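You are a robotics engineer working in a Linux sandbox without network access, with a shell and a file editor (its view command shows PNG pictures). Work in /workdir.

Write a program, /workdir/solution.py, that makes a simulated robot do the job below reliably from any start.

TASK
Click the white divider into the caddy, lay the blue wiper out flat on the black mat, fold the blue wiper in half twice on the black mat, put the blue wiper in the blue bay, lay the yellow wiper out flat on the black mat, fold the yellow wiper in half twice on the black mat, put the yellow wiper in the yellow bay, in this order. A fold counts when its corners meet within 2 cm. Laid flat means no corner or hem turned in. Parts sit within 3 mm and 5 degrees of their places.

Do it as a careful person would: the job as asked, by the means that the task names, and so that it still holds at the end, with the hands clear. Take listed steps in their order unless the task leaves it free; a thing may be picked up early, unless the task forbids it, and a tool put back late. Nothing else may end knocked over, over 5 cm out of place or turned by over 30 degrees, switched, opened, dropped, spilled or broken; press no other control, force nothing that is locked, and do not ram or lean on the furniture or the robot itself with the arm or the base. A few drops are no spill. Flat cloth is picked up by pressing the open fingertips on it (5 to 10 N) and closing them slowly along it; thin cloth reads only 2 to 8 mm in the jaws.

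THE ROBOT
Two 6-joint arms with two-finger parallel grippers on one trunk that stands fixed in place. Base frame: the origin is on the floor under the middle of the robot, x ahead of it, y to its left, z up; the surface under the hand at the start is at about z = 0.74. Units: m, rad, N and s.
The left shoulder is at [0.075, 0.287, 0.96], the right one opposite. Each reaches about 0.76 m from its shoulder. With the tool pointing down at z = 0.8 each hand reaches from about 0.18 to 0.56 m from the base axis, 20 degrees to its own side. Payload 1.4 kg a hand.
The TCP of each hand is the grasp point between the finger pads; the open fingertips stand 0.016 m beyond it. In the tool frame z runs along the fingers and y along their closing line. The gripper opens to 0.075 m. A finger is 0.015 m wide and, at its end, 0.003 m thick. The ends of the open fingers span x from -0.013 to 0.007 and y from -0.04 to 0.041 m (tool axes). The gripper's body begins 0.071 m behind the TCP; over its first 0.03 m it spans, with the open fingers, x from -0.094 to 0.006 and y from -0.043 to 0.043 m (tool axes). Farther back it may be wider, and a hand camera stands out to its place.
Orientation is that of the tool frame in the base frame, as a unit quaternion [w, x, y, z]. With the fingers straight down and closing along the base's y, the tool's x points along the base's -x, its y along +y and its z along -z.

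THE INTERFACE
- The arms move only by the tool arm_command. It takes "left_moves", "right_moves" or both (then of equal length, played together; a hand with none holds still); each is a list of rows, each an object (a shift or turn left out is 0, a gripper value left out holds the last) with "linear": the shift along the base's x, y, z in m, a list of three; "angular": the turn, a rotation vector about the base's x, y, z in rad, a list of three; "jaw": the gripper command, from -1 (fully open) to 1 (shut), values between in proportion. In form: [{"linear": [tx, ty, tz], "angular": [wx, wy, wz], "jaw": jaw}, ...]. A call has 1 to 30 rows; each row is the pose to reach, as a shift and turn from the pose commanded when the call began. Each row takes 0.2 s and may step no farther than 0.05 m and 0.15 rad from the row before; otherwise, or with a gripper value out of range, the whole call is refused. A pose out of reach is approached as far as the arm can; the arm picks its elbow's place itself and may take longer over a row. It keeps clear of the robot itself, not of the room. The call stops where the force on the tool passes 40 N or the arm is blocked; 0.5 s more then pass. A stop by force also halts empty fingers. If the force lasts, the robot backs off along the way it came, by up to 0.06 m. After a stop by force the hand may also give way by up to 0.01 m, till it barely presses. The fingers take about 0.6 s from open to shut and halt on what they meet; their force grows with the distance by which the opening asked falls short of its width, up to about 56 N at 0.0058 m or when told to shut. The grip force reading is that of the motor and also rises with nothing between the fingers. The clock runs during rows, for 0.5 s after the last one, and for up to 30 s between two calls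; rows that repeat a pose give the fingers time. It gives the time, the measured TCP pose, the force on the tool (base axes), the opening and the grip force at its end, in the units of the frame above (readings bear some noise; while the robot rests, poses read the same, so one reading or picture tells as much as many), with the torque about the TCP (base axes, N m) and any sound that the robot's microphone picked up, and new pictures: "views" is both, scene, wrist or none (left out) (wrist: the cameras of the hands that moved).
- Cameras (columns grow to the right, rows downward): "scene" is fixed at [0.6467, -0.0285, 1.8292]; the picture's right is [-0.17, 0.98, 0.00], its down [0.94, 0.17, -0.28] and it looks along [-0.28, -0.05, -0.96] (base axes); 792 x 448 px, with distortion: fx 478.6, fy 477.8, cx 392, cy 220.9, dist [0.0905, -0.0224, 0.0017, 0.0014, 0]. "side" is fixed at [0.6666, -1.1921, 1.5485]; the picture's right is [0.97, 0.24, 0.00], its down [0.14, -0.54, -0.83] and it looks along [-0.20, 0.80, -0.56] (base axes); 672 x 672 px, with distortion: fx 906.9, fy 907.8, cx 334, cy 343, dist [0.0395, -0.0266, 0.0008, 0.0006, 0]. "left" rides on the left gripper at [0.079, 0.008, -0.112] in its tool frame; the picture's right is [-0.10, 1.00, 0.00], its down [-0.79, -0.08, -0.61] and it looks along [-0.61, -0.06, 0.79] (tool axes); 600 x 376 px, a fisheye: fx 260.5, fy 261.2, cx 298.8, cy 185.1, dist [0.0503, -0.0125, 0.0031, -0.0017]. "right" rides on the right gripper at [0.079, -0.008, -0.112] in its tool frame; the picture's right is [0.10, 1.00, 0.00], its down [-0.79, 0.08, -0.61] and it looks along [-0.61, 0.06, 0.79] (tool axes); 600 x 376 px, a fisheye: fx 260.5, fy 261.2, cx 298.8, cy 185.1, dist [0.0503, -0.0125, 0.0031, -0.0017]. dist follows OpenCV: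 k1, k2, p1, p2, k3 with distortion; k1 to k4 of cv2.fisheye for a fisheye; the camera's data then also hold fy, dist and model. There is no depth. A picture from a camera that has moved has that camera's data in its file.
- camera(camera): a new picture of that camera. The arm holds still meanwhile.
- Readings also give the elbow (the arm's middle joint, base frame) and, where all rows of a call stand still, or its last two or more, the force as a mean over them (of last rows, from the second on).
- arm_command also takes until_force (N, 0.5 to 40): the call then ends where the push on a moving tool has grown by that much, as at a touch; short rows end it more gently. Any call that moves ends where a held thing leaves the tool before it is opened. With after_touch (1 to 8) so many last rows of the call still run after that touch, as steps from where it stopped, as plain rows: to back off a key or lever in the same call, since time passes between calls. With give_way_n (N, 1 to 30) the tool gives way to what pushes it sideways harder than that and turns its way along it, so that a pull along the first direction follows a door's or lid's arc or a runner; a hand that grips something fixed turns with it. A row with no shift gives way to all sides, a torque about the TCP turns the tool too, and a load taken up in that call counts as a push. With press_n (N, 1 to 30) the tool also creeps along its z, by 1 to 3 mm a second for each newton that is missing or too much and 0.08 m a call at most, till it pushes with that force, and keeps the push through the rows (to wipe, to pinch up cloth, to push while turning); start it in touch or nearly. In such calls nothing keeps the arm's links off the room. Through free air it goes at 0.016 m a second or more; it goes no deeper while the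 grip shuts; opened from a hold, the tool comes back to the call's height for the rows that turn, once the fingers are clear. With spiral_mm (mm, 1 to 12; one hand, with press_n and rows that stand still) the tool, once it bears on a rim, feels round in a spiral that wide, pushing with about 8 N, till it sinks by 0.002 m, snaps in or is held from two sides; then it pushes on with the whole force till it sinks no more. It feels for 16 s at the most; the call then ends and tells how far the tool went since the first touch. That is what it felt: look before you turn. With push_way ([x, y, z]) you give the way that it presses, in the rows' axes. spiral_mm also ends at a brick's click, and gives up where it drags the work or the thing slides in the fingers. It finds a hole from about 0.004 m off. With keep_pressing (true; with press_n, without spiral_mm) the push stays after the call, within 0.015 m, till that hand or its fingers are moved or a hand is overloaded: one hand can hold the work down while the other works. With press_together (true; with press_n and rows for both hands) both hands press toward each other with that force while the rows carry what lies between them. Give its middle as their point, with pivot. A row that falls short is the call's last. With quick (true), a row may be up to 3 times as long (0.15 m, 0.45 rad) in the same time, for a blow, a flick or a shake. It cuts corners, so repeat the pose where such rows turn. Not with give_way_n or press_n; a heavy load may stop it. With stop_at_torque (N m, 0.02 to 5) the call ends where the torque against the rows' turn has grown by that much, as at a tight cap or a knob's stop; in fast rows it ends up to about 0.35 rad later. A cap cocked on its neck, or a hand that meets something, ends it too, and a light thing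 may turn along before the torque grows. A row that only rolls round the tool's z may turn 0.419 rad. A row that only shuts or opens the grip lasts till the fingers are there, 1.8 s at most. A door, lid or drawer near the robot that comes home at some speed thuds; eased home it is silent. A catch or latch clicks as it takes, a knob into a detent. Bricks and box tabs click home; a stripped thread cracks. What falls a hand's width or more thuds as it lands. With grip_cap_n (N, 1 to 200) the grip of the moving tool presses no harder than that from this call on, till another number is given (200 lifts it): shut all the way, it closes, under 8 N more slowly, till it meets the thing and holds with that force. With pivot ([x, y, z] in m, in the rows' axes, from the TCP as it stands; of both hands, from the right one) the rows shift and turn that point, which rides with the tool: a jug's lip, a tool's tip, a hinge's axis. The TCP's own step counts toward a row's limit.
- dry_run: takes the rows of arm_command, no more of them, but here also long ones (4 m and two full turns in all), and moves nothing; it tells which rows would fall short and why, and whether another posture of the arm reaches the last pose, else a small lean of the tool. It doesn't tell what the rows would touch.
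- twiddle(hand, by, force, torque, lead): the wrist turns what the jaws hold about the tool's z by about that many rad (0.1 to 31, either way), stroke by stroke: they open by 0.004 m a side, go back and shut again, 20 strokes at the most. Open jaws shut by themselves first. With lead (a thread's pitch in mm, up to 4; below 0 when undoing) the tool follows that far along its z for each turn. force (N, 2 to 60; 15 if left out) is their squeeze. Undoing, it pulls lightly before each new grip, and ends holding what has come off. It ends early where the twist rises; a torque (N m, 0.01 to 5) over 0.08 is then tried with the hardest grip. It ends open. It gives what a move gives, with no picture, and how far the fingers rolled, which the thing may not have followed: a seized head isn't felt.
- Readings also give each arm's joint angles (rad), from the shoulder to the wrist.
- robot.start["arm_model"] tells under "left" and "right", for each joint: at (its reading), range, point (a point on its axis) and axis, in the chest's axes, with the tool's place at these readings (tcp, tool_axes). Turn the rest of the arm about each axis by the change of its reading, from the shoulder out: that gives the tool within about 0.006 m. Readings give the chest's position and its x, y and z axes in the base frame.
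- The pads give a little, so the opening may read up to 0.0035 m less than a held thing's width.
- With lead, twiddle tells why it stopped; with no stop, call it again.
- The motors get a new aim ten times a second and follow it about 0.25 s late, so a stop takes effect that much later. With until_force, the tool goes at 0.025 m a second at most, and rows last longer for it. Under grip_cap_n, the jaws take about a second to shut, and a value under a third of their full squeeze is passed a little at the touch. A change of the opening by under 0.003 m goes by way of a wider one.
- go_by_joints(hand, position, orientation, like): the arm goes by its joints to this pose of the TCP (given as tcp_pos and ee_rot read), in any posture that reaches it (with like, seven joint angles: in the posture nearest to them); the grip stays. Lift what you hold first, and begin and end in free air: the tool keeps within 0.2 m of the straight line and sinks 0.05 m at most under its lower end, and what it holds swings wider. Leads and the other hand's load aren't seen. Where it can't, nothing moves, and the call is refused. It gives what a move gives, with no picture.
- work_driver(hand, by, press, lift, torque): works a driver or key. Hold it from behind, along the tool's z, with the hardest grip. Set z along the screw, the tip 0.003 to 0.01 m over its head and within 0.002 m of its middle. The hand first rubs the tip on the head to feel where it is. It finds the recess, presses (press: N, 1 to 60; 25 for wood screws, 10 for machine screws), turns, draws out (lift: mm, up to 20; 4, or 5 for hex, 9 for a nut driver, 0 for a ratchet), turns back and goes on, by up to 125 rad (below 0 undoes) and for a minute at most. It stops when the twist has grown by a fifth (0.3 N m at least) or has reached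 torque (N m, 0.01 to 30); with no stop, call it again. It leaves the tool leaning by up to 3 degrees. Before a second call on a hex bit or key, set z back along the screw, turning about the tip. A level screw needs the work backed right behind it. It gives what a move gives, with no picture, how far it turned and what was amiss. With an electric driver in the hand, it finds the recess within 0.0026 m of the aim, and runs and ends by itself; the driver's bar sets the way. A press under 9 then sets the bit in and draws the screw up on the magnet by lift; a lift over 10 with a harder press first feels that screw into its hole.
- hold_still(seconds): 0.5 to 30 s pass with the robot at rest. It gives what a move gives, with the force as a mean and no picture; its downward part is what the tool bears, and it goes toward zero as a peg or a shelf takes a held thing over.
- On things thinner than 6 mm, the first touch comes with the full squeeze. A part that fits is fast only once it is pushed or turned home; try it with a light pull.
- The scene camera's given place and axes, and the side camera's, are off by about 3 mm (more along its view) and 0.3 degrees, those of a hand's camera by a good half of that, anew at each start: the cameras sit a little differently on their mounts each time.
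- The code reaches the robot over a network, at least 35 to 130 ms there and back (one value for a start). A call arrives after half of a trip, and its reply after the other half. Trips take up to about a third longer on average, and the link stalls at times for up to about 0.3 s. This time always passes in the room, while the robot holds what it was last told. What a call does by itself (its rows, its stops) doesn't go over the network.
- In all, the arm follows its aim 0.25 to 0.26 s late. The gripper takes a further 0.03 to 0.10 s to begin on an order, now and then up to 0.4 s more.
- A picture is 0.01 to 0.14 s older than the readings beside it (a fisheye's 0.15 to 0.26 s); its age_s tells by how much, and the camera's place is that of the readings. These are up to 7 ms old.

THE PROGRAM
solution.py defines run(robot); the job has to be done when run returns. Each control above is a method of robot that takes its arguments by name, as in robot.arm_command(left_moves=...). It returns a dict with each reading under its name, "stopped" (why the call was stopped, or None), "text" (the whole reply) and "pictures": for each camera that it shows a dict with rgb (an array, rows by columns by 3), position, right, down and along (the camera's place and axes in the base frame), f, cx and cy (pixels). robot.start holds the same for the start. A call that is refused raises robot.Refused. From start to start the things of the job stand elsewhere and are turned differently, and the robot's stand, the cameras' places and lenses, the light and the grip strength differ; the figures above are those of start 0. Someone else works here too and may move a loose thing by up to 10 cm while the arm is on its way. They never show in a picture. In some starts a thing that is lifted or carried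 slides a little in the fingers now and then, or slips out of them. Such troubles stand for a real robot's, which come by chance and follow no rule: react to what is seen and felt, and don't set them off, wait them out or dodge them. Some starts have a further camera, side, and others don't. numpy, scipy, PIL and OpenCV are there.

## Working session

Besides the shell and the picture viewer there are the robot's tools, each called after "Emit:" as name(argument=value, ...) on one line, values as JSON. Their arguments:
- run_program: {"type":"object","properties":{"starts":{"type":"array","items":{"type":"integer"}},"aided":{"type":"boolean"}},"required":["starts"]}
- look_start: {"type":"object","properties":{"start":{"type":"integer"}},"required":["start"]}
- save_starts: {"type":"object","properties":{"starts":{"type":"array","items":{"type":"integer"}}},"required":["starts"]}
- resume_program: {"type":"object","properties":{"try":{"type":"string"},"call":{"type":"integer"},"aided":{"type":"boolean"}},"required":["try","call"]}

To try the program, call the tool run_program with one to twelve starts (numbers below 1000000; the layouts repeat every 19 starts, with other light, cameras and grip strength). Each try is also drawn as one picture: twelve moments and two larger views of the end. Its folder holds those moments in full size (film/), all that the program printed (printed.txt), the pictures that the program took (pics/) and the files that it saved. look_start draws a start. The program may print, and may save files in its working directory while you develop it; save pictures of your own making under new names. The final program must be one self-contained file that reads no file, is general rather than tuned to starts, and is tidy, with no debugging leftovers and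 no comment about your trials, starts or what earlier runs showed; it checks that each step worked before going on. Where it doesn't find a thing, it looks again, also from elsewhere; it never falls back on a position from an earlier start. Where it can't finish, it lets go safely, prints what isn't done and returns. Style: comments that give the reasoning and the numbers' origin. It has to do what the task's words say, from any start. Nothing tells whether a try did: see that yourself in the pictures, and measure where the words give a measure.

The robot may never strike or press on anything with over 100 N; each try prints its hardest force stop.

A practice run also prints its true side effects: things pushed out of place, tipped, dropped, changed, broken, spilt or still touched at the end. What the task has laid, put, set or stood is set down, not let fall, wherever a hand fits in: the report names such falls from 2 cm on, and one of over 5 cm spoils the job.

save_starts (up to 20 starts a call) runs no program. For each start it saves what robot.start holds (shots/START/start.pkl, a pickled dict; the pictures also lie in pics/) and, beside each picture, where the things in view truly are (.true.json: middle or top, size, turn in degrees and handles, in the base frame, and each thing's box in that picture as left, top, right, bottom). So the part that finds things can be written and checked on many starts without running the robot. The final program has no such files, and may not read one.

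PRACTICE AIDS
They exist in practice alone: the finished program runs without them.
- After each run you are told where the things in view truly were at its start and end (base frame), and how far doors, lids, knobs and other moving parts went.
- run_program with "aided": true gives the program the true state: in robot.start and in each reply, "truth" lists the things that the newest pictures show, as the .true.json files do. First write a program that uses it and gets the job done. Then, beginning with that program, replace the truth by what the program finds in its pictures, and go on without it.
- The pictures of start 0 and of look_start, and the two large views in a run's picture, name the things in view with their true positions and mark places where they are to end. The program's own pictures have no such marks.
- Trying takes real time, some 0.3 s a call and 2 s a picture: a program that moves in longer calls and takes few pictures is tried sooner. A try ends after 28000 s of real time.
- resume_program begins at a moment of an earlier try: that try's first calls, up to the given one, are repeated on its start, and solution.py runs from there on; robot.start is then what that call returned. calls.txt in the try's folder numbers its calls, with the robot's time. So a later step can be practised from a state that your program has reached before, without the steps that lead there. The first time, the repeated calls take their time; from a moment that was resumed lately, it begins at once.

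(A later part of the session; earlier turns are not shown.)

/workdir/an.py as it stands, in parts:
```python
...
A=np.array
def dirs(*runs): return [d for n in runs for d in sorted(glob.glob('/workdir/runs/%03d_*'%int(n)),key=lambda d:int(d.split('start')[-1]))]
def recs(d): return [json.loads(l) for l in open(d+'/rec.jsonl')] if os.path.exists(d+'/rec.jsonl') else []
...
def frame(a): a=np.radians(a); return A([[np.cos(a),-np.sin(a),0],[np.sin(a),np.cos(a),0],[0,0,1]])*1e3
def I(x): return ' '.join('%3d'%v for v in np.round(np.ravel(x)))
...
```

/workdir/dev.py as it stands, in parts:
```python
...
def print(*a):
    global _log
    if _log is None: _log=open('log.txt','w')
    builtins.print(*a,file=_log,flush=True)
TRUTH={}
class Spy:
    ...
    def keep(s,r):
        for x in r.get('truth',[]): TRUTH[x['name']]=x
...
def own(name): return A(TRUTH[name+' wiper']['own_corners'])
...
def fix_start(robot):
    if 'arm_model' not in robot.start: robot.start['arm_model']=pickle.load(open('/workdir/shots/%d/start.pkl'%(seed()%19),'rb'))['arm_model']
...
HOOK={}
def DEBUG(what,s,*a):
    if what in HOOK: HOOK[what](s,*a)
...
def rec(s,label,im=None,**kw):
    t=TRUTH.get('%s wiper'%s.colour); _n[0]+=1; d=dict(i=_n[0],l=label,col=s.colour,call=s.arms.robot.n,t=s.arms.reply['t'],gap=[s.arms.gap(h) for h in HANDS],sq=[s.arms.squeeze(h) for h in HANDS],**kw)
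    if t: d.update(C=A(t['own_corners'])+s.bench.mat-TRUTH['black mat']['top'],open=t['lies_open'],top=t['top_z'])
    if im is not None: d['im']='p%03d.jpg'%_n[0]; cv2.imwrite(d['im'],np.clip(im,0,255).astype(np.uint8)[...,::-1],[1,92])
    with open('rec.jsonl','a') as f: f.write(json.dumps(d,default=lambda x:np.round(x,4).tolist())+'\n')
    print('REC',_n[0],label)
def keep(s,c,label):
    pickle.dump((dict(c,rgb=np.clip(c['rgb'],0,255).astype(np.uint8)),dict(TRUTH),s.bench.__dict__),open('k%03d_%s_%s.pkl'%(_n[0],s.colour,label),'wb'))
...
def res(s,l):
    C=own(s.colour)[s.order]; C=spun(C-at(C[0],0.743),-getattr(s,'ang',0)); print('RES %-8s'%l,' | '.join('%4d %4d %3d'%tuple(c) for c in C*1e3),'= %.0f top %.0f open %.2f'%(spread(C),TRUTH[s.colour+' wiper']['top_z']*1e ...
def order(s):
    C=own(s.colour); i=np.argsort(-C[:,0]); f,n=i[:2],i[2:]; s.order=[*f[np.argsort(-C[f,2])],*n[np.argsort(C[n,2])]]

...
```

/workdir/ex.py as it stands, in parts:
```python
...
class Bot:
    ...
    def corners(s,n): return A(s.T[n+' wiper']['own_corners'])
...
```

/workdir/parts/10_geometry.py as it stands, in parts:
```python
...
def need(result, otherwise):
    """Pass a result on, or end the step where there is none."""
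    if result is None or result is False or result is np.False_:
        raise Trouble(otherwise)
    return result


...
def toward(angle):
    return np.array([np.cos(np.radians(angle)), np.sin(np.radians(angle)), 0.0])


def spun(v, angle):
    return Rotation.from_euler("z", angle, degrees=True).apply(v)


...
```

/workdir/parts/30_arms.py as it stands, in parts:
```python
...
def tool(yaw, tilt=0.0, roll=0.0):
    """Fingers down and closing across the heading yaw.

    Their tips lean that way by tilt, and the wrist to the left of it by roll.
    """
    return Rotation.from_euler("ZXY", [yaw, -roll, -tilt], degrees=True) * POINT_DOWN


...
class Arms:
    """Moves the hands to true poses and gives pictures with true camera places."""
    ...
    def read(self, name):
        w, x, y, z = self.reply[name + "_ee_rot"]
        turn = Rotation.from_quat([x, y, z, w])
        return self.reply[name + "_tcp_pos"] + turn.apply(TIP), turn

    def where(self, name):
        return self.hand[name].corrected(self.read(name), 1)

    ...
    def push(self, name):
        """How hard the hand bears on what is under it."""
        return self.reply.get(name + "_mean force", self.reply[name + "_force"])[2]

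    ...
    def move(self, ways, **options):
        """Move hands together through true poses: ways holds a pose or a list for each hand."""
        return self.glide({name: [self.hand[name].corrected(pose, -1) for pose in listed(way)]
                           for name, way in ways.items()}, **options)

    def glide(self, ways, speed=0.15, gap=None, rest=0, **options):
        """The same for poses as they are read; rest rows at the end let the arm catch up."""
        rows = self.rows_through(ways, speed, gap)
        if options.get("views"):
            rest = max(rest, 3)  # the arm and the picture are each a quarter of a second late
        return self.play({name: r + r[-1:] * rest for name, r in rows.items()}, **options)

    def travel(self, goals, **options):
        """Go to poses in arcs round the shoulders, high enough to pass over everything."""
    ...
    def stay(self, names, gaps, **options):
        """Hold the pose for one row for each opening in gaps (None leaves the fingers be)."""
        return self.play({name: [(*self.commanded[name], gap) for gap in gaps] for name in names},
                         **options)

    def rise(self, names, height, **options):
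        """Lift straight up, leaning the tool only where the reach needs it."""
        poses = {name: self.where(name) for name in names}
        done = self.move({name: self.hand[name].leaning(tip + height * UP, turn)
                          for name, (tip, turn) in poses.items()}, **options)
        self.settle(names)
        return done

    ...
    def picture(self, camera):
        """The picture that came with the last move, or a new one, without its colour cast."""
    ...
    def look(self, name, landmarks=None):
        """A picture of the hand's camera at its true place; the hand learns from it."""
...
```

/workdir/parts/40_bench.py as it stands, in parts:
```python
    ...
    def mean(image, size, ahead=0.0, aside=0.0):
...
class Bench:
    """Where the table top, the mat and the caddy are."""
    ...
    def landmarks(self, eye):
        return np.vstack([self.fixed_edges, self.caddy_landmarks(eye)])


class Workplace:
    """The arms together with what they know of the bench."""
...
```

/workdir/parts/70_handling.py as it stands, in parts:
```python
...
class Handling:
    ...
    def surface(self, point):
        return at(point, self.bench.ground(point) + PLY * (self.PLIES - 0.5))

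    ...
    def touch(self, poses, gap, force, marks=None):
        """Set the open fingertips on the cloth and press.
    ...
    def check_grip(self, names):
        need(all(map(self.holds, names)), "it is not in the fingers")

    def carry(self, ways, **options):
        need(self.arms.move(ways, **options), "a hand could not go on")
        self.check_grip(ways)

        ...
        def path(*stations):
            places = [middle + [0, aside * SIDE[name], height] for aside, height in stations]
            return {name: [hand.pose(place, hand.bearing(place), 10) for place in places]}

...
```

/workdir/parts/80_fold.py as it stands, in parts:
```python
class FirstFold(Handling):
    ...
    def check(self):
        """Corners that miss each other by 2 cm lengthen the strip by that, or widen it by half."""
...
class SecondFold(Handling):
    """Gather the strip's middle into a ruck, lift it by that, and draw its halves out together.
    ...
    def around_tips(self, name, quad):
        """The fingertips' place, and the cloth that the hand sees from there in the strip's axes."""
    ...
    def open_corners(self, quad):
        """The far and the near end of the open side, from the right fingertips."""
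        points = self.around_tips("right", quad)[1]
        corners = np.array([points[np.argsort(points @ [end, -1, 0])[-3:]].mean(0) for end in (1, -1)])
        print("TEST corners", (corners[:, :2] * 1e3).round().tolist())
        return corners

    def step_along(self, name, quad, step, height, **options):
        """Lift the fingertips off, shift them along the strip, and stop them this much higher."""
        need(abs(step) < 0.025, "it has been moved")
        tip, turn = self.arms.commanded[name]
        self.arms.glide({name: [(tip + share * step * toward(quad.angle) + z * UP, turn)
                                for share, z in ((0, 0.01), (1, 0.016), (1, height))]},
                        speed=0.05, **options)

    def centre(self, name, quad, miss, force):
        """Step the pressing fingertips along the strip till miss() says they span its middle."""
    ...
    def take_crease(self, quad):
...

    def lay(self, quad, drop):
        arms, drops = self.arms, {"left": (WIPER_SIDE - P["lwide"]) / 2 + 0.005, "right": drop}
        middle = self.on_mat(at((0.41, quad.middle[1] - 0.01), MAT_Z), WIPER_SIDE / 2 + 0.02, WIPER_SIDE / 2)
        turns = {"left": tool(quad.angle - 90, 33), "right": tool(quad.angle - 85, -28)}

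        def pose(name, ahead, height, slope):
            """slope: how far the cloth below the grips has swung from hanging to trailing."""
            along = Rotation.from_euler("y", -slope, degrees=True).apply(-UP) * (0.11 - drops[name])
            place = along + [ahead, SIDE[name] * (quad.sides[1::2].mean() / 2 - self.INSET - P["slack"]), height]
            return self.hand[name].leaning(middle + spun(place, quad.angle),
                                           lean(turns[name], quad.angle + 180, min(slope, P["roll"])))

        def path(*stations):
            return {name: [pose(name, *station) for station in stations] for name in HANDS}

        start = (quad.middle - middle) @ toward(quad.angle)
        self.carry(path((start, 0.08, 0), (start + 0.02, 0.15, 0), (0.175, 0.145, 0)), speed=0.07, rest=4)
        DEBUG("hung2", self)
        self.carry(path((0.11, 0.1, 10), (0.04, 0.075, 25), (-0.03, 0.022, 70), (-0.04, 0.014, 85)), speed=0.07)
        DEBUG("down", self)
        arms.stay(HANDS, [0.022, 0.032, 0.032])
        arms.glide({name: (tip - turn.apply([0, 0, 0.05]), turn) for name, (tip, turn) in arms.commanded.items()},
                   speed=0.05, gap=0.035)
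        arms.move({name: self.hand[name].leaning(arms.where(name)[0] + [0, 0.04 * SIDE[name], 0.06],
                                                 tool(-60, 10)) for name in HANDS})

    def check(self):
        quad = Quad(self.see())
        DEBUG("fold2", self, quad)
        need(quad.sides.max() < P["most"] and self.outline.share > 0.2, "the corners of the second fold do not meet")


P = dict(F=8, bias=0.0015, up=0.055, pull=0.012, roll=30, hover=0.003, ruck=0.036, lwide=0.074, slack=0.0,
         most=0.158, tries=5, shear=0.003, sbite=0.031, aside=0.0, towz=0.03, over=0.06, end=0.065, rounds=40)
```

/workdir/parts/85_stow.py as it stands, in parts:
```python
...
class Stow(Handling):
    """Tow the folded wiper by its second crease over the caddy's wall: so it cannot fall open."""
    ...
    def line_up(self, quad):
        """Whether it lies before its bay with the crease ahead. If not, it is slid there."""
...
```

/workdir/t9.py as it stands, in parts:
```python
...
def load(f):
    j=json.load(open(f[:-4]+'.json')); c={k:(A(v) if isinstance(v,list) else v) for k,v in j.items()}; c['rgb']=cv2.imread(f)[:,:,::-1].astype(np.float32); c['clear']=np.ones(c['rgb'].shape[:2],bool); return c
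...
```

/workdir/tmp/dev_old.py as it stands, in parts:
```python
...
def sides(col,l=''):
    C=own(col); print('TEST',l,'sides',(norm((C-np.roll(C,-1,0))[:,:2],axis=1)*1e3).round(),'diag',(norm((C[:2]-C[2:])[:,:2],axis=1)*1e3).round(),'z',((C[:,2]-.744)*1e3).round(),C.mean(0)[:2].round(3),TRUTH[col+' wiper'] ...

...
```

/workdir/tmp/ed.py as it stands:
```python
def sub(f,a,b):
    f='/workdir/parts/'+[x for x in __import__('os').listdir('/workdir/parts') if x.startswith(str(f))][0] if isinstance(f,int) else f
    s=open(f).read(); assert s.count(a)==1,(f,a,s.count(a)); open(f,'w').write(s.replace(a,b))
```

```bash
cd /workdir; ./res 219; grep -n '^#' runs/219*/log.txt | cut -c1-150 | sed -n 6,36p; python3 an.py runs 219 . 230
```

```text
219_start104
         ~^^^^^^^^^^^^
RES strip       0    0   2 |   -2   -3   1 | -277    0   1 | -278   12   1 = 278 top 15 open 0.50
RES call 8
RES crease      0    0   2 |    0   -4   1 | -274    0   1 | -274   17   1 = 276 top 31 open 0.44
RES call 16
RES held        0    0   1 |   18    0   1 | -157   -2   1 | -175   12   1 = 195 top 52 open 0.34
RES end         0    0   3 |   18    3   2 |   -5   -5   4 |   13   16   2 = 29 top 32 open 0.27
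TypeError: Handling.turn() takes 5 positional arguments but 6 were given
02:11:30
11:#8 overview/park/travel/glide t234(+6.4) | l [0.1094, 0.5695, 0.9484] F[-0.03, 1.96, 0.26] gap 30.0 g0 | r [0.1139, -0.5612, 0.9503] F[-0.6, 2.1, -
15:#9 _crease/touch/travel/glide t242(+7.0) | l [0.414, 0.029, 0.8352] F[-1.89, 0.73, 0.01] gap 73.4 g0
18:#10 take_crease/touch/glide t243(+1.8) | l [0.4144, 0.0299, 0.7739] F[-0.1, -0.4, 0.9] gap 73.4 g0
19:#11 take_crease/touch/stay t245(+1.7) | l [0.4139, 0.0289, 0.7652] F[-1.75, 1.6, 6.3] gap 73.3 g0
22:#13 se/centre/step_along/glide t247(+1.7) | l [0.4113, 0.0282, 0.7663] F[-0.3, 1.0, 3.5] gap 73.3 g0
23:#14 take_crease/centre/stay t248(+1.4) | l [0.4117, 0.0279, 0.7653] F[-1.74, 2.06, 8.58] gap 73.3 g0
26:#15 take_crease/stay t256(+8.4) | l [0.4162, 0.0239, 0.7653] F[-1.66, 1.85, 8.08] gap 3.1 g53
31:#17 take_hems/carry/glide t258(+1.7) | l [0.4113, 0.0308, 0.813] F[1.2, -1.2, -3.4] gap 3.1 g53
32:#18 take_hems/travel/glide t263(+5.2) | r [0.4579, -0.0903, 0.8052] F[0.75, -0.01, 0.65] gap 73.9 g0
35:#19 take_hems/glide t266(+2.2) | r [0.4521, -0.0562, 0.7628] F[-1.2, -0.2, -0.1] gap 73.9 g0
36:#20 take_hems/stay t267(+1.4) | r [0.4517, -0.0522, 0.7593] F[-2.77, -1.24, 5.32] gap 73.9 g0
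40:#21 ms/centre/step_along/glide t269(+1.6) | r [0.4543, -0.0532, 0.7595] F[-5.2, -1.5, 5.2] gap 73.9 g0
41:#22 take_hems/centre/stay t270(+1.4) | r [0.4541, -0.0514, 0.7586] F[-2.31, -2.06, 7.14] gap 73.9 g0
45:#23 take_hems/stay t277(+7.0) | r [0.4542, -0.048, 0.7579] F[-0.01, -2.69, 9.83] gap 35.6 g1
46:#24 take_hems/carry/glide t279(+1.6) | l [0.4083, 0.0412, 0.7687] F[1.4, -0.7, 0.7] gap 3.1 g53
51:#26 take_hems/step_along/glide t280(+1.6) | r [0.453, -0.0499, 0.758] F[-2.5, -2.5, 8.1] gap 35.5 g0
52:#27 take_hems/stay t283(+2.6) | r [0.4534, -0.0486, 0.7583] F[-0.13, -1.56, 7.69] gap 3.9 g53
57:#28 take_hems/stay t284(+1.4) | r [0.4535, -0.0481, 0.7583] F[1.07, -0.33, 6.97] gap 35.6 g0
58:#29 take_hems/step_along/glide t286(+1.6) | r [0.4514, -0.0515, 0.7581] F[-1.9, -3.2, 8.5] gap 35.7 g0
59:#30 take_hems/stay t289(+2.9) | r [0.4516, -0.0497, 0.7583] F[-1.6, -1.27, 7.24] gap 3.8 g53
65:#31 lay/carry/glide t294(+5.8) | l [0.5525, 0.0764, 0.9014] F[-0.66, -1.98, -0.88] gap 3.1 g53 | r [0.5878, -0.0374, 0.8577] F[0.09, 2.25, 0.93] ga
67:#33 lay/carry/glide t299(+4.8) | l [0.3412, 0.0042, 0.7721] F[1.1, -1.8, 0.0] gap 3.1 g52 | r [0.4149, -0.0933, 0.7511] F[0.9, 2.6, 3.2] gap 3.8 g5
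70:#35 lay/stay t301(+1.9) | l [0.3434, 0.0079, 0.7728] F[0.04, 0.36, 3.03] gap 31.7 g0 | r [0.421, -0.0916, 0.7545] F[1.58, 2.7, 4.1] gap 31.3 g0
71:#36 lay/glide t303(+1.8) | l [0.3087, 0.0333, 0.8007] F[0.1, -0.4, -1.0] gap 34.9 g0 | r [0.4013, -0.1292, 0.7808] F[2.4, 0.1, -2.6] gap 35.3 g0
72:#37 lay/glide t305(+1.9) | l [0.3111, 0.0737, 0.8579] F[-1.4, 2.3, 0.2] gap 34.9 g0 | r [0.4007, -0.1682, 0.836] F[-1.4, -0.6, -0.4] gap 35.3 g0
73:#38 overview/park/travel/glide t310(+5.6) | l [0.1069, 0.5781, 0.9412] F[-0.59, -2.07, -0.81] gap 34.9 g0 | r [0.1194, -0.5629, 0.9337] F[-0.6, 2.0
75:#39 DEBUG/closeup/travel/glide t317(+6.7) | r [0.4749, -0.0404, 0.8245] F[0.2, 0.5, 1.6] gap 75.1 g0
76:#40 DEBUG/closeup/travel/glide t319(+1.4) | r [0.4739, -0.0398, 0.7918] F[-1.56, -0.53, 0.51] gap 75.1 g0
80:#41 overview/park/travel/glide t325(+6.6) | r [0.1212, -0.5493, 0.9455] F[-0.4, -1.4, 1.5] gap 75.1 g0
81:#42 overview/park/travel/glide t326(+1.3) | r [0.1211, -0.5492, 0.9454] F[0.01, -1.0, 0.03] gap 75.1 g0
02:11:31
```

View /workdir/tmp/a.png

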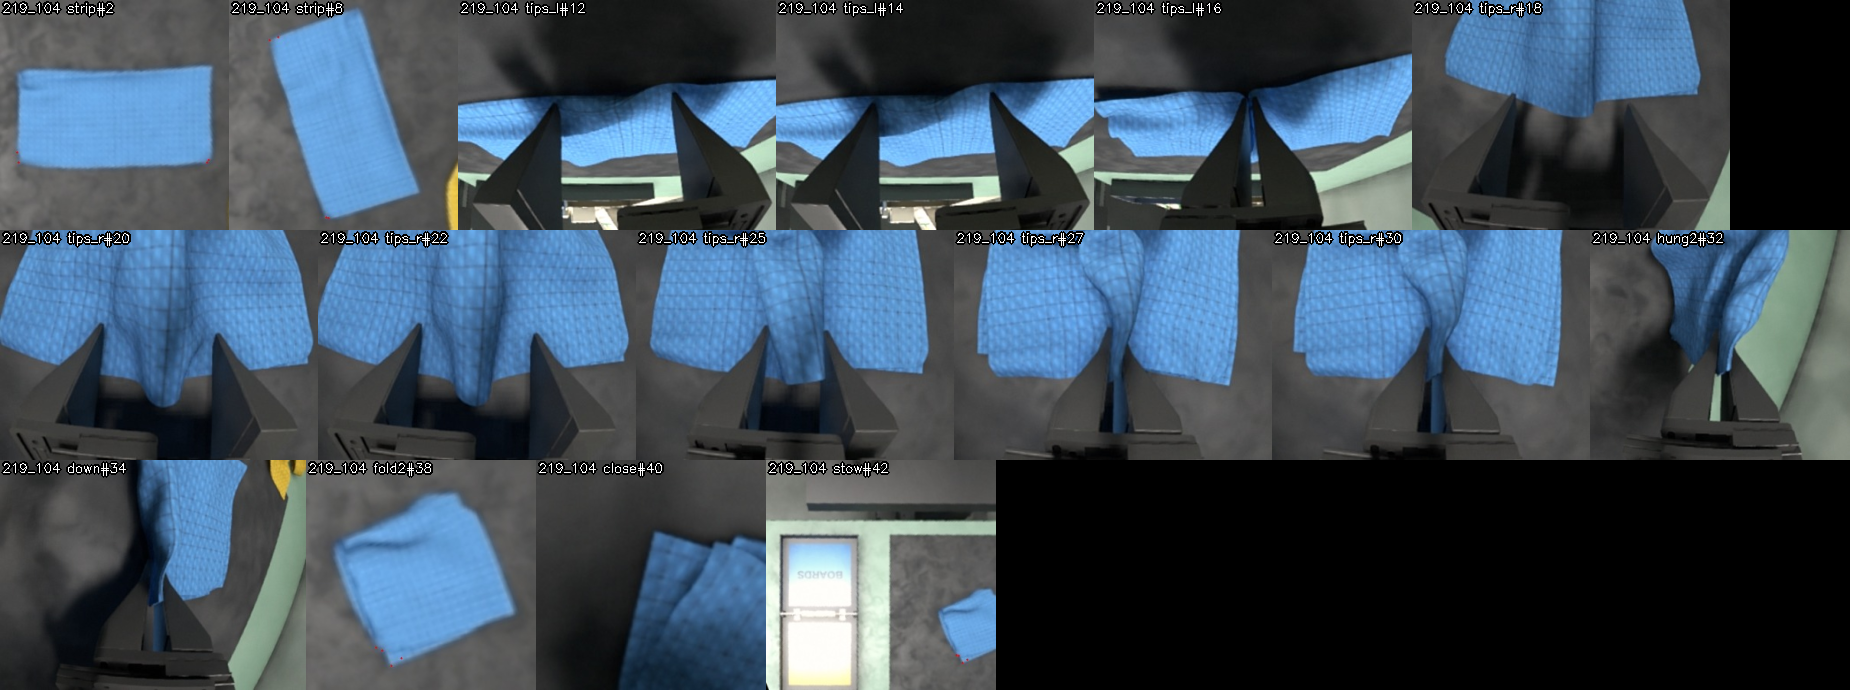

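```bash
cd /workdir; python3 - <<'E'
from an import *
R=recs(dirs(219)[0]); s=[r for r in R if r['l']=='strip'][-1]; B=frame(s['angle']); C=A(s['C'])@B; o=np.argsort(-C[:,0])
for r in R[1:]:
    C=(A(r['C'])@B)[o]; print('%-7s %2d'%(r['l'],r['call']),' | '.join(I(c-[0,0,743]) for c in C), I(A(r['tip'])@B-[0,0,743]) if 'tip' in r else '')
E
sed -n '/def rows_through/,/def travel/p' parts/30*; cd tmp; python3 -c "
from ed import sub
sub(85,'spots, angle, 3)','spots, angle)')"
```

```text
strip    8 544 -232   2 | 541 -236   1 | 266 -233   1 | 266 -220   1 
tips_l  12 544 -231   2 | 542 -236   1 | 266 -233   1 | 265 -219   1 404 -113   6
tips_l  14 544 -231   2 | 542 -236   1 | 266 -233   1 | 265 -219   1 402 -112   6
tips_l  16 543 -209   2 | 543 -213   1 | 268 -208   1 | 269 -191   1 405 -119   6
tips_r  18 527 -193   3 | 528 -199   1 | 285 -201   1 | 282 -185   1 403 -227  51
tips_r  20 527 -191   3 | 529 -197   1 | 288 -200   1 | 283 -185   1 407 -189   8
tips_r  22 527 -190   3 | 529 -196   1 | 289 -198   1 | 284 -184   1 410 -189   8
ruck    24 508 -196   3 | 510 -202   1 | 310 -202   1 | 303 -193   1 
tips_r  25 508 -196   3 | 510 -202   1 | 310 -202   1 | 303 -193   1 411 -185   8
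tips_r  27 487 -209   3 | 500 -213   1 | 329 -215   1 | 312 -201   1 409 -186   8
held    27 487 -209   3 | 500 -213   1 | 329 -215   1 | 312 -201   1 
tips_r  30 485 -213   1 | 504 -213   1 | 327 -216   1 | 309 -200   1 407 -186   8
held    30 485 -213   1 | 504 -213   1 | 327 -216   1 | 309 -200   1 
hung2   32 548 -228  34 | 542 -225  11 | 542 -224  30 | 539 -214  12 551 -220 114
down    34 450 -229   3 | 469 -226   1 | 445 -234   3 | 465 -213   2 365 -217   8
fold2   38 450 -227   3 | 468 -223   2 | 445 -232   4 | 463 -210   2 
close   40 450 -227   3 | 468 -223   2 | 445 -232   4 | 463 -210   2 
stow    42 450 -227   3 | 468 -223   2 | 445 -232   4 | 463 -210   2 
    def rows_through(self, ways, speed, gap):
        rows, last = {name: [] for name in ways}, dict(self.commanded)
        gaps = gap if isinstance(gap, dict) else dict.fromkeys(ways, gap)
        for stage in zip(*map(listed, ways.values())):
            goal = dict(zip(ways, stage))
            shift = {name: goal[name][0] - last[name][0] for name in ways}
            swing = {name: (goal[name][1] * last[name][1].inv()).as_rotvec() for name in ways}
            # A row lasts 0.2 s and may turn 0.15 rad.
            count = max(int(max(norm(shift[name]) / (0.2 * speed), norm(swing[name]) / 0.12))
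                        for name in ways) + 1
            for name, share in itertools.product(ways, np.arange(1, count + 1) / count):
                rows[name].append((last[name][0] + share * shift[name],
                                   Rotation.from_rotvec(share * swing[name]) * last[name][1],
                                   gaps[name]))
            last = goal
        return rows

    def move(self, ways, **options):
        """Move hands together through true poses: ways holds a pose or a list for each hand."""
        return self.glide({name: [self.hand[name].corrected(pose, -1) for pose in listed(way)]
                           for name, way in ways.items()}, **options)

    def glide(self, ways, speed=0.15, gap=None, rest=0, **options):
        """The same for poses as they are read; rest rows at the end let the arm catch up."""
        rows = self.rows_through(ways, speed, gap)
        if options.get("views"):
            rest = max(rest, 3)  # the arm and the picture are each a quarter of a second late
        return self.play({name: r + r[-1:] * rest for name, r in rows.items()}, **options)

    def travel(self, goals, **options):
```

```bash
cd /workdir; cat >> dev.py <<'E'
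def snap(s,name,*objs):
    a=s.arms; pickle.dump((s.bench.__dict__,{h:(a.hand[h].sightings,a.hand[h].weights) for h in HANDS},a.commanded,a.tint,a.grey_patch,{k:v for k,v in s.__dict__.items() if k in('order','ang','colour','outline','other')},objs),open('/workdir/tmp/state_%s.pkl'%name,'wb')); print('RES snap',name,a.robot.n)
def restore(robot,name,cls):
    fix_start(robot); b,H,c,t,g,d,objs=pickle.load(open('/workdir/tmp/state_%s.pkl'%name,'rb')); w=Workplace.__new__(Workplace); a=w.arms=Arms(robot); w.bench=Bench.__new__(Bench); w.bench.__dict__=b
    for h in HANDS: a.hand[h].sightings,a.hand[h].weights=H[h]
    a.commanded,a.tint,a.grey_patch,a.landmarks=c,t,g,w.bench.landmarks; s=cls(w,d['colour']); s.__dict__.update(d); return (s,*objs)
def gee(s,l,h='right'):
    c=s.arms.picture(h); rec(s,l,c['rgb'][60:300,150:450]*1.3); C=spun(own(s.colour)[s.order],-s.ang)*1e3; t=spun(s.arms.where(h)[0]-s.bench.mat+TRUTH['black mat']['top'],-s.ang)*1e3
    print('RES %-8s gap %4.1f F %4.1f z %4.1f | m far %3.0f near %3.0f | len %3.0f e %3.0f | lat %3.0f %3.0f %3.0f top %.0f'%(l,s.arms.gap(h)*1e3,s.arms.push(h),t[2]-743,C[1,0]-C[0,0],C[2,0]-C[3,0],C[0,0]-C[2,0],2*(t[0]-C[:,0].mean()),*(C[1:,1]-C[0,1]),TRUTH[s.colour+' wiper']['top_z']*1e3-743))
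E
cat > solution.py <<'E'
import sys; sys.path.insert(0,'/workdir')
from dev import *
@guard
def run(robot):
    fix_start(robot); w=Workplace(robot); P.update(most=0.2); s=SecondFold(w,'blue'); q=s.line_up(); order(s); s.ang=q.angle; res(s,'strip')
    s.take_crease(q); res(s,'crease'); snap(s,'A',q)
    a=s.arms; across=toward(q.angle+90); held,left=a.where('left')[0],tool(q.angle-90,LOW_TILT)
    s.carry({'left':(held+0.055*UP,left)},speed=0.06); right=tool(q.angle-90,-35)
    a.travel({'right':(at(q.corners[:2].mean(0)+0.01*across,MAT_Z+0.055),right)},gap=0.074,views='wrist')
    tip,pts=s.around_tips('right',q); mid=(pts[:,0].min()+pts[:,0].max())/2
    hem=max(pts[np.abs(pts[:,0]-mid-side*0.047)<0.003,1].min(initial=0.04) for side in(1,-1))
    spot=at(tip+spun([mid,hem+0.02,0],q.angle),MAT_Z+0.012)
    a.move({'right':[(spot+h*UP,right) for h in(0.03,0)]},speed=0.05,views='wrist'); a.look('right'); gee(s,'hover')
    for g in(0.05,0.036,0.028,0.02,0.014,0.01,0.007,0): a.stay(['right'],[g,g],views='wrist'); gee(s,'g')
E
```

```text
(no output)
```

Emit:
resume_program(try="219_start104", call=74, aided=true)

```text
start 104: the program ran to its end; ended at 279 s after 22 calls; force stops 0; side effects: wiper blue is still touched; picture: runs/220_start104/film.png
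truly, at the start (base frame, m): white divider middle [0.377, -0.279, 0.771], turned -4.0 degrees; blue wiper middle [0.295, 0.271, 0.76], its own corners [[0.241, 0.359, 0.741], [0.261, 0.258, 0.741], [0.294, 0.175, 0.741], [0.361, 0.342, 0.743]], 31% lying open; black mat top [0.42, -0.04, 0.743], turned -90.0 degrees; blue bay top [0.306, -0.41, 0.744], turned -90.0 degrees; yellow wiper middle [0.573, 0.25, 0.757], its own corners [[0.564, 0.323, 0.741], [0.629, 0.239, 0.741], [0.614, 0.137, 0.744], [0.459, 0.299, 0.741]], 35% lying open; yellow bay top [0.494, -0.41, 0.744], turned -90.0 degrees; wiper caddy middle [0.4, -0.41, 0.758], turned -90.0 degrees
truly, at the end (base frame, m): white divider middle [0.4, -0.41, 0.775], turned -90.0 degrees; blue wiper middle [0.434, -0.016, 0.761], its own corners [[0.554, -0.03, 0.744], [0.366, -0.096, 0.744], [0.373, -0.113, 0.744], [0.55, -0.026, 0.746]], 33% lying open; black mat top [0.42, -0.04, 0.743], turned -90.0 degrees; blue bay top [0.306, -0.41, 0.744], turned -90.0 degrees; yellow wiper middle [0.573, 0.25, 0.757], its own corners [[0.564, 0.323, 0.741], [0.629, 0.239, 0.741], [0.614, 0.137, 0.744], [0.459, 0.299, 0.741]], 35% lying open; yellow bay top [0.494, -0.41, 0.744], turned -90.0 degrees; wiper caddy middle [0.4, -0.41, 0.758], turned -90.0 degrees
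```

```bash
cd /workdir; ./res 220; python3 an.py runs 220 'hover|g' 200
```

```text
220_start104
RES strip       0    0   2 |   -2   -3   1 | -277    0   1 | -278   12   1 = 278 top 15 open 0.50
RES crease      0    0   3 |    1   -4   1 | -277  -14   1 | -276    2   1 = 279 top 26 open 0.45
RES snap A 10
RES hover    gap 73.9 F  0.8 z 12.0 | m far   2 near  -2 | len 249 e  -3 | lat  -5 -13   5 top 71
RES g        gap 50.2 F  1.2 z 11.6 | m far   3 near   4 | len 235 e -12 | lat  -4 -18  -0 top 71
RES g        gap 35.9 F  0.9 z 11.6 | m far   2 near   5 | len 225 e -18 | lat  -4 -24  -4 top 71
RES g        gap 26.7 F  0.8 z 11.2 | m far   2 near   6 | len 220 e -21 | lat  -5 -25  -6 top 71
RES g        gap 18.9 F  0.2 z  9.4 | m far   4 near   6 | len 211 e -24 | lat  -4 -26  -7 top 71
RES g        gap 13.3 F -1.0 z  9.7 | m far   3 near   5 | len 206 e -25 | lat  -5 -27  -8 top 71
RES g        gap  8.6 F  0.1 z 10.4 | m far   3 near   4 | len 200 e -25 | lat  -5 -26  -9 top 71
RES g        gap  6.8 F  0.5 z 11.6 | m far   2 near   1 | len 196 e -28 | lat  -5 -27  -9 top 71
RES g        gap  3.8 F  0.5 z 11.5 | m far   3 near   1 | len 195 e -28 | lat  -4 -26  -8 top 72
02:14:44
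02:14:44
```

View /workdir/tmp/a.png

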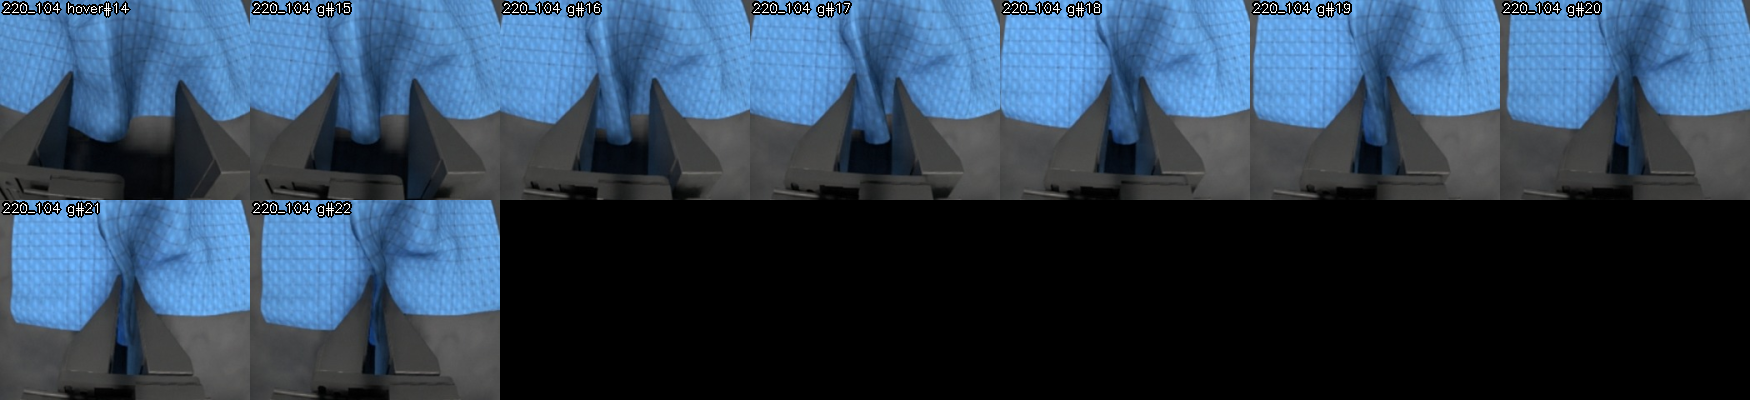

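```bash
cd /workdir; cat >> dev.py <<'E'
def to_hover(s,q,up=0.055,tilt=-35,inset=0.02):
    a=s.arms; across=toward(q.angle+90); held,left=a.where('left')[0],tool(q.angle-90,LOW_TILT)
    s.carry({'left':(held+up*UP,left)},speed=0.06); right=tool(q.angle-90,tilt)
    a.travel({'right':(at(q.corners[:2].mean(0)+0.01*across,MAT_Z+0.055),right)},gap=0.074,views='wrist')
    tip,pts=s.around_tips('right',q); mid=(pts[:,0].min()+pts[:,0].max())/2
    hem=max(pts[np.abs(pts[:,0]-mid-side*0.047)<0.003,1].min(initial=0.04) for side in(1,-1))
    spot=at(tip+spun([mid,hem+inset,0],q.angle),MAT_Z+0.012)
    a.move({'right':[(spot+h*UP,right) for h in(0.03,0)]},speed=0.05,views='wrist'); a.look('right'); gee(s,'hover'); return spot,right
E
cat > solution.py <<'E'
import sys; sys.path.insert(0,'/workdir')
from dev import *
@guard
def run(robot):
    s,q=restore(robot,'A',SecondFold); a=s.arms; spot,right=to_hover(s,q)
    a.stay(['right'],[None]*4,press_n=6,views='wrist'); gee(s,'press')
    for g in(0.06,0.048,0.036): a.stay(['right'],[g,g],press_n=6,views='wrist'); gee(s,'gp')
    snap(s,'B',q)
    a.rise(['right'],0.008,views='wrist'); gee(s,'up')
    for g in(0.024,0.014,0.008,0): a.stay(['right'],[g,g],views='wrist'); gee(s,'g')
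    s.lay(q,np.ptp(s.open_corners(q)[:,0])/2-0.004); P['most']=0.2; s.check(); res(s,'end')
E
```

```text
(no output)
```

Emit:
resume_program(try="220_start104", call=84, aided=true)

```text
start 104: the program ran to its end; ended at 311 s after 24 calls; force stops 0; side effects: none; picture: runs/221_start104/film.png
truly, at the start (base frame, m): white divider middle [0.377, -0.279, 0.771], turned -4.0 degrees; blue wiper middle [0.295, 0.271, 0.76], its own corners [[0.241, 0.359, 0.741], [0.261, 0.258, 0.741], [0.294, 0.175, 0.741], [0.361, 0.342, 0.743]], 31% lying open; black mat top [0.42, -0.04, 0.743], turned -90.0 degrees; blue bay top [0.306, -0.41, 0.744], turned -90.0 degrees; yellow wiper middle [0.573, 0.25, 0.757], its own corners [[0.564, 0.323, 0.741], [0.629, 0.239, 0.741], [0.614, 0.137, 0.744], [0.459, 0.299, 0.741]], 35% lying open; yellow bay top [0.494, -0.41, 0.744], turned -90.0 degrees; wiper caddy middle [0.4, -0.41, 0.758], turned -90.0 degrees
truly, at the end (base frame, m): white divider middle [0.4, -0.41, 0.775], turned -90.0 degrees; blue wiper middle [0.426, -0.041, 0.749], its own corners [[0.518, -0.062, 0.744], [0.502, -0.078, 0.746], [0.503, -0.097, 0.754], [0.512, -0.06, 0.747]], 27% lying open; black mat top [0.42, -0.04, 0.743], turned -90.0 degrees; blue bay top [0.306, -0.41, 0.744], turned -90.0 degrees; yellow wiper middle [0.573, 0.25, 0.757], its own corners [[0.564, 0.323, 0.741], [0.629, 0.239, 0.741], [0.614, 0.137, 0.744], [0.459, 0.299, 0.741]], 35% lying open; yellow bay top [0.494, -0.41, 0.744], turned -90.0 degrees; wiper caddy middle [0.4, -0.41, 0.758], turned -90.0 degrees; folded blue t-shirt middle [0.402, 0.851, 0.769], turned -89.0 degrees; folded blue t-shirt middle [0.41, 0.842, 0.749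], turned -91.0 degrees
```

```bash
cd /workdir; ./res 221; python3 an.py runs 221 'hover|g|press|up|down|fold2|close' 200
```

```text
221_start104
RES hover    gap 73.9 F  1.2 z 11.4 | m far   3 near  -2 | len 250 e  -5 | lat  -5 -13   4 top 71
RES press    gap 73.9 F  3.8 z  6.8 | m far   3 near  -2 | len 249 e  -4 | lat  -5 -14   2 top 71
RES gp       gap 60.5 F  7.1 z  6.5 | m far   1 near  -1 | len 236 e  -5 | lat  -4 -14   1 top 71
RES gp       gap 47.1 F  7.5 z  6.1 | m far   0 near   0 | len 224 e  -7 | lat  -5 -13  -1 top 71
RES gp       gap 35.6 F  8.5 z  5.9 | m far   0 near   1 | len 213 e  -8 | lat  -5 -12  -1 top 71
RES snap B 8
RES up       gap 35.6 F  1.8 z  7.1 | m far   0 near   1 | len 213 e  -7 | lat  -5 -12  -1 top 71
RES g        gap 26.5 F  3.1 z  7.0 | m far  -1 near   0 | len 204 e  -8 | lat  -5 -15  -2 top 71
RES g        gap 14.0 F  3.6 z  7.2 | m far   2 near   1 | len 193 e -10 | lat  -5 -15  -3 top 71
RES g        gap  8.4 F  2.8 z  7.0 | m far   2 near   1 | len 185 e -12 | lat  -5 -16  -2 top 71
RES g        gap  3.8 F  3.0 z  7.1 | m far   3 near   0 | len 183 e -13 | lat  -4 -15  -2 top 71
RES end         0    0   4 |    5   -3   1 |  -20  -32  11 |  -15  -13   3 = 39 top 26 open 0.27
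02:18:11
02:18:11
```

View /workdir/tmp/a.png

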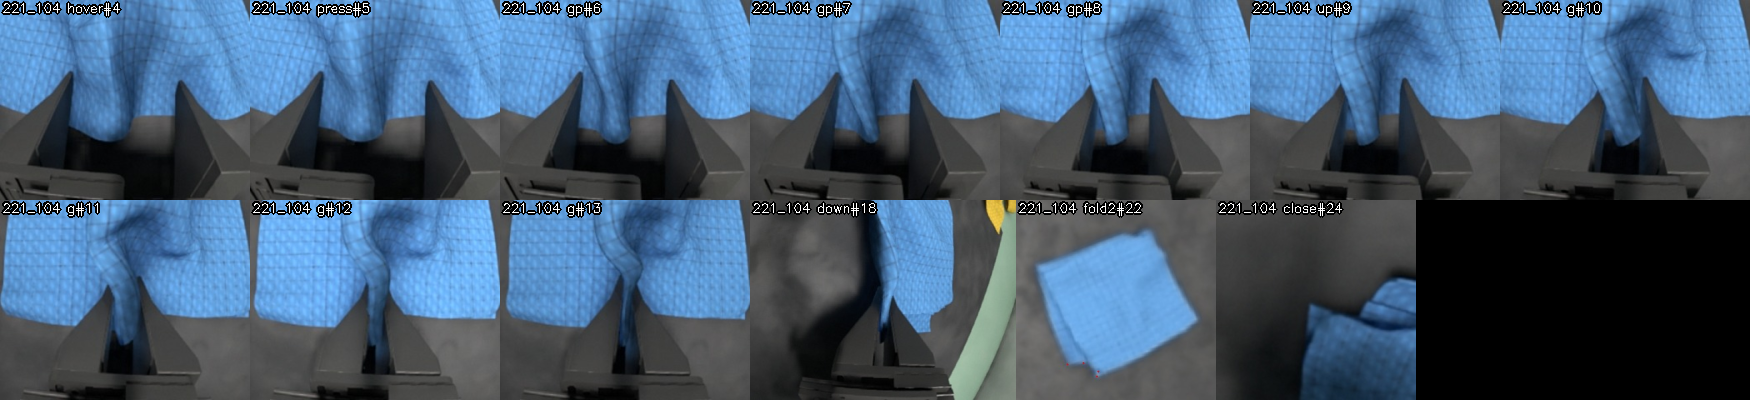

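```bash
cd /workdir/tmp; cat > e2.py <<'E'
from ed import sub
s=open('/workdir/parts/80_fold.py').read()
i=s.index('    def step_along('); j=s.index('    def lay(')
s=s[:i]+'''    def centre(self, name, quad, miss, gap):
        """Step the pressing fingertips along the strip till miss() says they span its middle."""
        for tries in range(3):
            step = miss()
            need(abs(step) < 0.025, "it has been moved")
            if abs(step) < 0.0015:
                return not tries
            if self.arms.gap(name) < gap - 0.005:
                self.arms.stay([name], [gap / 2, gap])
            tip, turn = self.arms.commanded[name]
            self.arms.glide({name: [(tip + share * step * toward(quad.angle) + z * UP, turn)
                                    for share, z in ((0, 0.014), (1, 0.02), (1, 0.008))]}, speed=0.05)
            self.arms.stay([name], [None] * 4, press_n=P["F"], views="wrist")
        return False

    def gather(self, name, quad, miss):
        """Close the pressing fingers on the strip's very middle."""
        arms = self.arms
        self.centre(name, quad, miss, self.WIDE)
        arms.stay([name], np.linspace(self.WIDE, self.RUCK, 5)[1:], press_n=P["F"], views="wrist")
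        aim = 0
        for tries in range(3):
            self.centre(name, quad, lambda: miss() + aim, self.RUCK)
            if P["light"] and name == "right":
                arms.rise([name], 0.008)
                arms.stay([name], [0.027, 0.018, 0.009, 0, 0, 0], views="wrist")
            else:
                arms.stay([name], [0.027, 0.018, 0.009, 0, 0, 0], press_n=P["F"], views="wrist")
            off = miss()
            DEBUG("held" if name == "right" else "crease", self, quad)
            if abs(off) < 0.002 or tries == 2:
                break
            aim += off / 2
            arms.rise([name], 0.012)
            arms.stay([name], [0.015, self.RUCK])
            arms.stay([name], [None] * 4, press_n=P["F"], views="wrist")
        self.check_grip([name])

    def take_crease(self, quad):
        ends = quad.corners[2:]

        def miss():
            """Told by the strip's two ends where both show, and else by the landmarks."""
            tip, points = self.around_tips("left", quad)
            along = points[np.abs(points[:, 1]) < 0.008, 0]
            lost = self.WIDE - self.arms.gap("left")
            print("TEST left", (np.array([(ends.mean(0) - tip) @ toward(quad.angle), along.min(initial=0), along.max(initial=0), lost]) * 1e3).round())
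            if len(along) and abs(np.ptp(along) + lost - quad.sides[2]) < 0.012:
                return (along.min() + along.max()) / 2
            return (ends.mean(0) - tip) @ toward(quad.angle) if lost < 0.01 else 0

        spot = self.surface(ends.mean(0) - self.INSET * toward(quad.angle + 90))
        self.touch({"left": (spot, tool(quad.angle - 90, 29))}, self.WIDE, P["F"])
        self.gather("left", quad, miss)

    def take_hems(self, quad):
        """Gives the length that is left free on either side of the right hand's grip."""
        arms, across = self.arms, toward(quad.angle + 90)
        held, left = arms.where("left")[0], tool(quad.angle - 90, LOW_TILT)
        self.carry({"left": (held + P["up"] * UP, left)}, speed=0.06)
        right = tool(quad.angle - 90, -35)
        over = at(quad.corners[:2].mean(0) + 0.01 * across, MAT_Z + 0.055)
        need(arms.travel({"right": (over, right)}, gap=self.WIDE, views="wrist"), "a hand could not get there")
        tip, points = self.around_tips("right", quad)
        middle = (points[:, 0].min() + points[:, 0].max()) / 2
        hem = max(points[np.abs(points[:, 0] - middle - side * 0.047) < 0.003, 1].min(initial=0.04)
                  for side in (1, -1))
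        spot = at(tip + spun([middle, hem + self.INSET, 0], quad.angle), MAT_Z + 0.01)
        need(arms.move({"right": [(spot + height * UP, right) for height in (0.03, 0)]}, speed=0.05),
             "a hand was blocked")
        arms.stay(["right"], [None] * 4, press_n=P["F"], views="wrist")
        self.gather("right", quad, lambda: self.open_corners(quad)[:, 0].mean() + P["bias"])
        drop = np.ptp(self.corners[:, 0]) / 2 - 0.004
        self.carry({"left": (at(arms.where("right")[0] + (quad.sides[1::2].mean() - 2 * self.INSET) * across, MAT_Z + 0.012), left)}, speed=0.06, views="wrist")
        DEBUG("taut", self, quad)
        return drop

'''+s[j:]
s=s.replace('''        return corners

''','''        self.corners = corners
        return corners

''',1).replace('P = dict(F=8,','P = dict(F=6, light=0,')
open('/workdir/parts/80_fold.py','w').write(s)
E
python3 e2.py; cd ..; cat >> dev.py <<'E'
def _taut(s,q):
    for h in HANDS: c=s.arms.look(h); rec(s,'taut_'+h[0],c['rgb'][20:320,60:540]*1.3,tip=c['hand'][0]); keep(s,c,'taut'+h[0])
HOOK.update(taut=_taut,crease=lambda s,q:rec(s,'crease'))
E
cat > solution.py <<'E'
import sys; sys.path.insert(0,'/workdir')
from dev import *
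@guard
def run(robot):
    fix_start(robot); w=Workplace(robot); P.update(most=0.2); s=SecondFold(w,'blue'); q=s.line_up(); order(s); s.ang=q.angle; res(s,'strip')
    s.take_crease(q); res(s,'crease')
    d=s.take_hems(q); res(s,'held'); s.lay(q,d); s.check(); res(s,'end'); Stow(w,'blue').run(); res(s,'stowed')
E
```

```text
(no output)
```

Emit:
resume_program(try="219_start104", call=74, aided=true)

```text
start 104: the program ran to its end; ended at 388 s after 58 calls; force stops 0; side effects: none; picture: runs/222_start104/film.png
truly, at the start (base frame, m): white divider middle [0.377, -0.279, 0.771], turned -4.0 degrees; blue wiper middle [0.295, 0.271, 0.76], its own corners [[0.241, 0.359, 0.741], [0.261, 0.258, 0.741], [0.294, 0.175, 0.741], [0.361, 0.342, 0.743]], 31% lying open; black mat top [0.42, -0.04, 0.743], turned -90.0 degrees; blue bay top [0.306, -0.41, 0.744], turned -90.0 degrees; yellow wiper middle [0.573, 0.25, 0.757], its own corners [[0.564, 0.323, 0.741], [0.629, 0.239, 0.741], [0.614, 0.137, 0.744], [0.459, 0.299, 0.741]], 35% lying open; yellow bay top [0.494, -0.41, 0.744], turned -90.0 degrees; wiper caddy middle [0.4, -0.41, 0.758], turned -90.0 degrees
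truly, at the end (base frame, m): white divider middle [0.4, -0.41, 0.775], turned -90.0 degrees; blue wiper middle [0.313, -0.412, 0.75], its own corners [[0.382, -0.339, 0.751], [0.358, -0.339, 0.75], [0.385, -0.345, 0.748], [0.383, -0.357, 0.748]], 26% lying open; black mat top [0.42, -0.04, 0.743], turned -90.0 degrees; blue bay top [0.306, -0.41, 0.744], turned -90.0 degrees; yellow wiper middle [0.573, 0.25, 0.757], its own corners [[0.564, 0.323, 0.741], [0.629, 0.239, 0.741], [0.614, 0.137, 0.744], [0.459, 0.299, 0.741]], 35% lying open; yellow bay top [0.494, -0.41, 0.744], turned -90.0 degrees; wiper caddy middle [0.4, -0.41, 0.758], turned -90.0 degrees; folded blue t-shirt middle [0.402, 0.851, 0.769], turned -89.0 degrees; folded blue t-shirt middle [0.41, 0.842, 0.749], turned -91.0 degrees
```

```bash
cd /workdir; ./res 222; grep 'TEST \(left\|corners\|tow\|stage\)\|Putting' runs/222*/log.txt; python3 an.py runs 222 . 150
```

```text
222_start104
RES strip       0    0   2 |   -2   -3   1 | -277    0   1 | -278   12   1 = 278 top 15 open 0.50
RES crease      0    0   2 |    0   -4   1 | -276    1   1 | -273   22   1 = 277 top 34 open 0.46
RES held        0    0   3 |   15   -3   1 | -176   -5   1 | -179   12   1 = 196 top 45 open 0.34
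RES end         0    0  16 |   14    0  14 |  -13    0  17 |    9   22   7 = 33 top 29 open 0.26
RES stowed      0    0   5 |    4   17   8 |    5   10   5 |  -18   24   7 = 31 top 31 open 0.26
02:24:16
TEST left [  -1. -155.  143.    1.]
TEST left [   4. -148.  147.    1.]
TEST left [   2. -134.  130.   37.]
TEST left [   7. -128.  133.   38.]
TEST left [   5. -129.  133.   38.]
TEST left [   0. -116.  119.   71.]
TEST corners [[122.0, -6.0], [-120.0, -7.0]]
TEST corners [[118.0, -6.0], [-123.0, -7.0]]
TEST corners [[103.0, -15.0], [-107.0, -14.0]]
TEST corners [[95.0, -22.0], [-96.0, -22.0]]
TEST stage 57 [0.0963 0.0158 0.0015]
TEST stage 1 [0.0176 0.0035 0.0015]
TEST tow tilt 0.0
02:24:16
```

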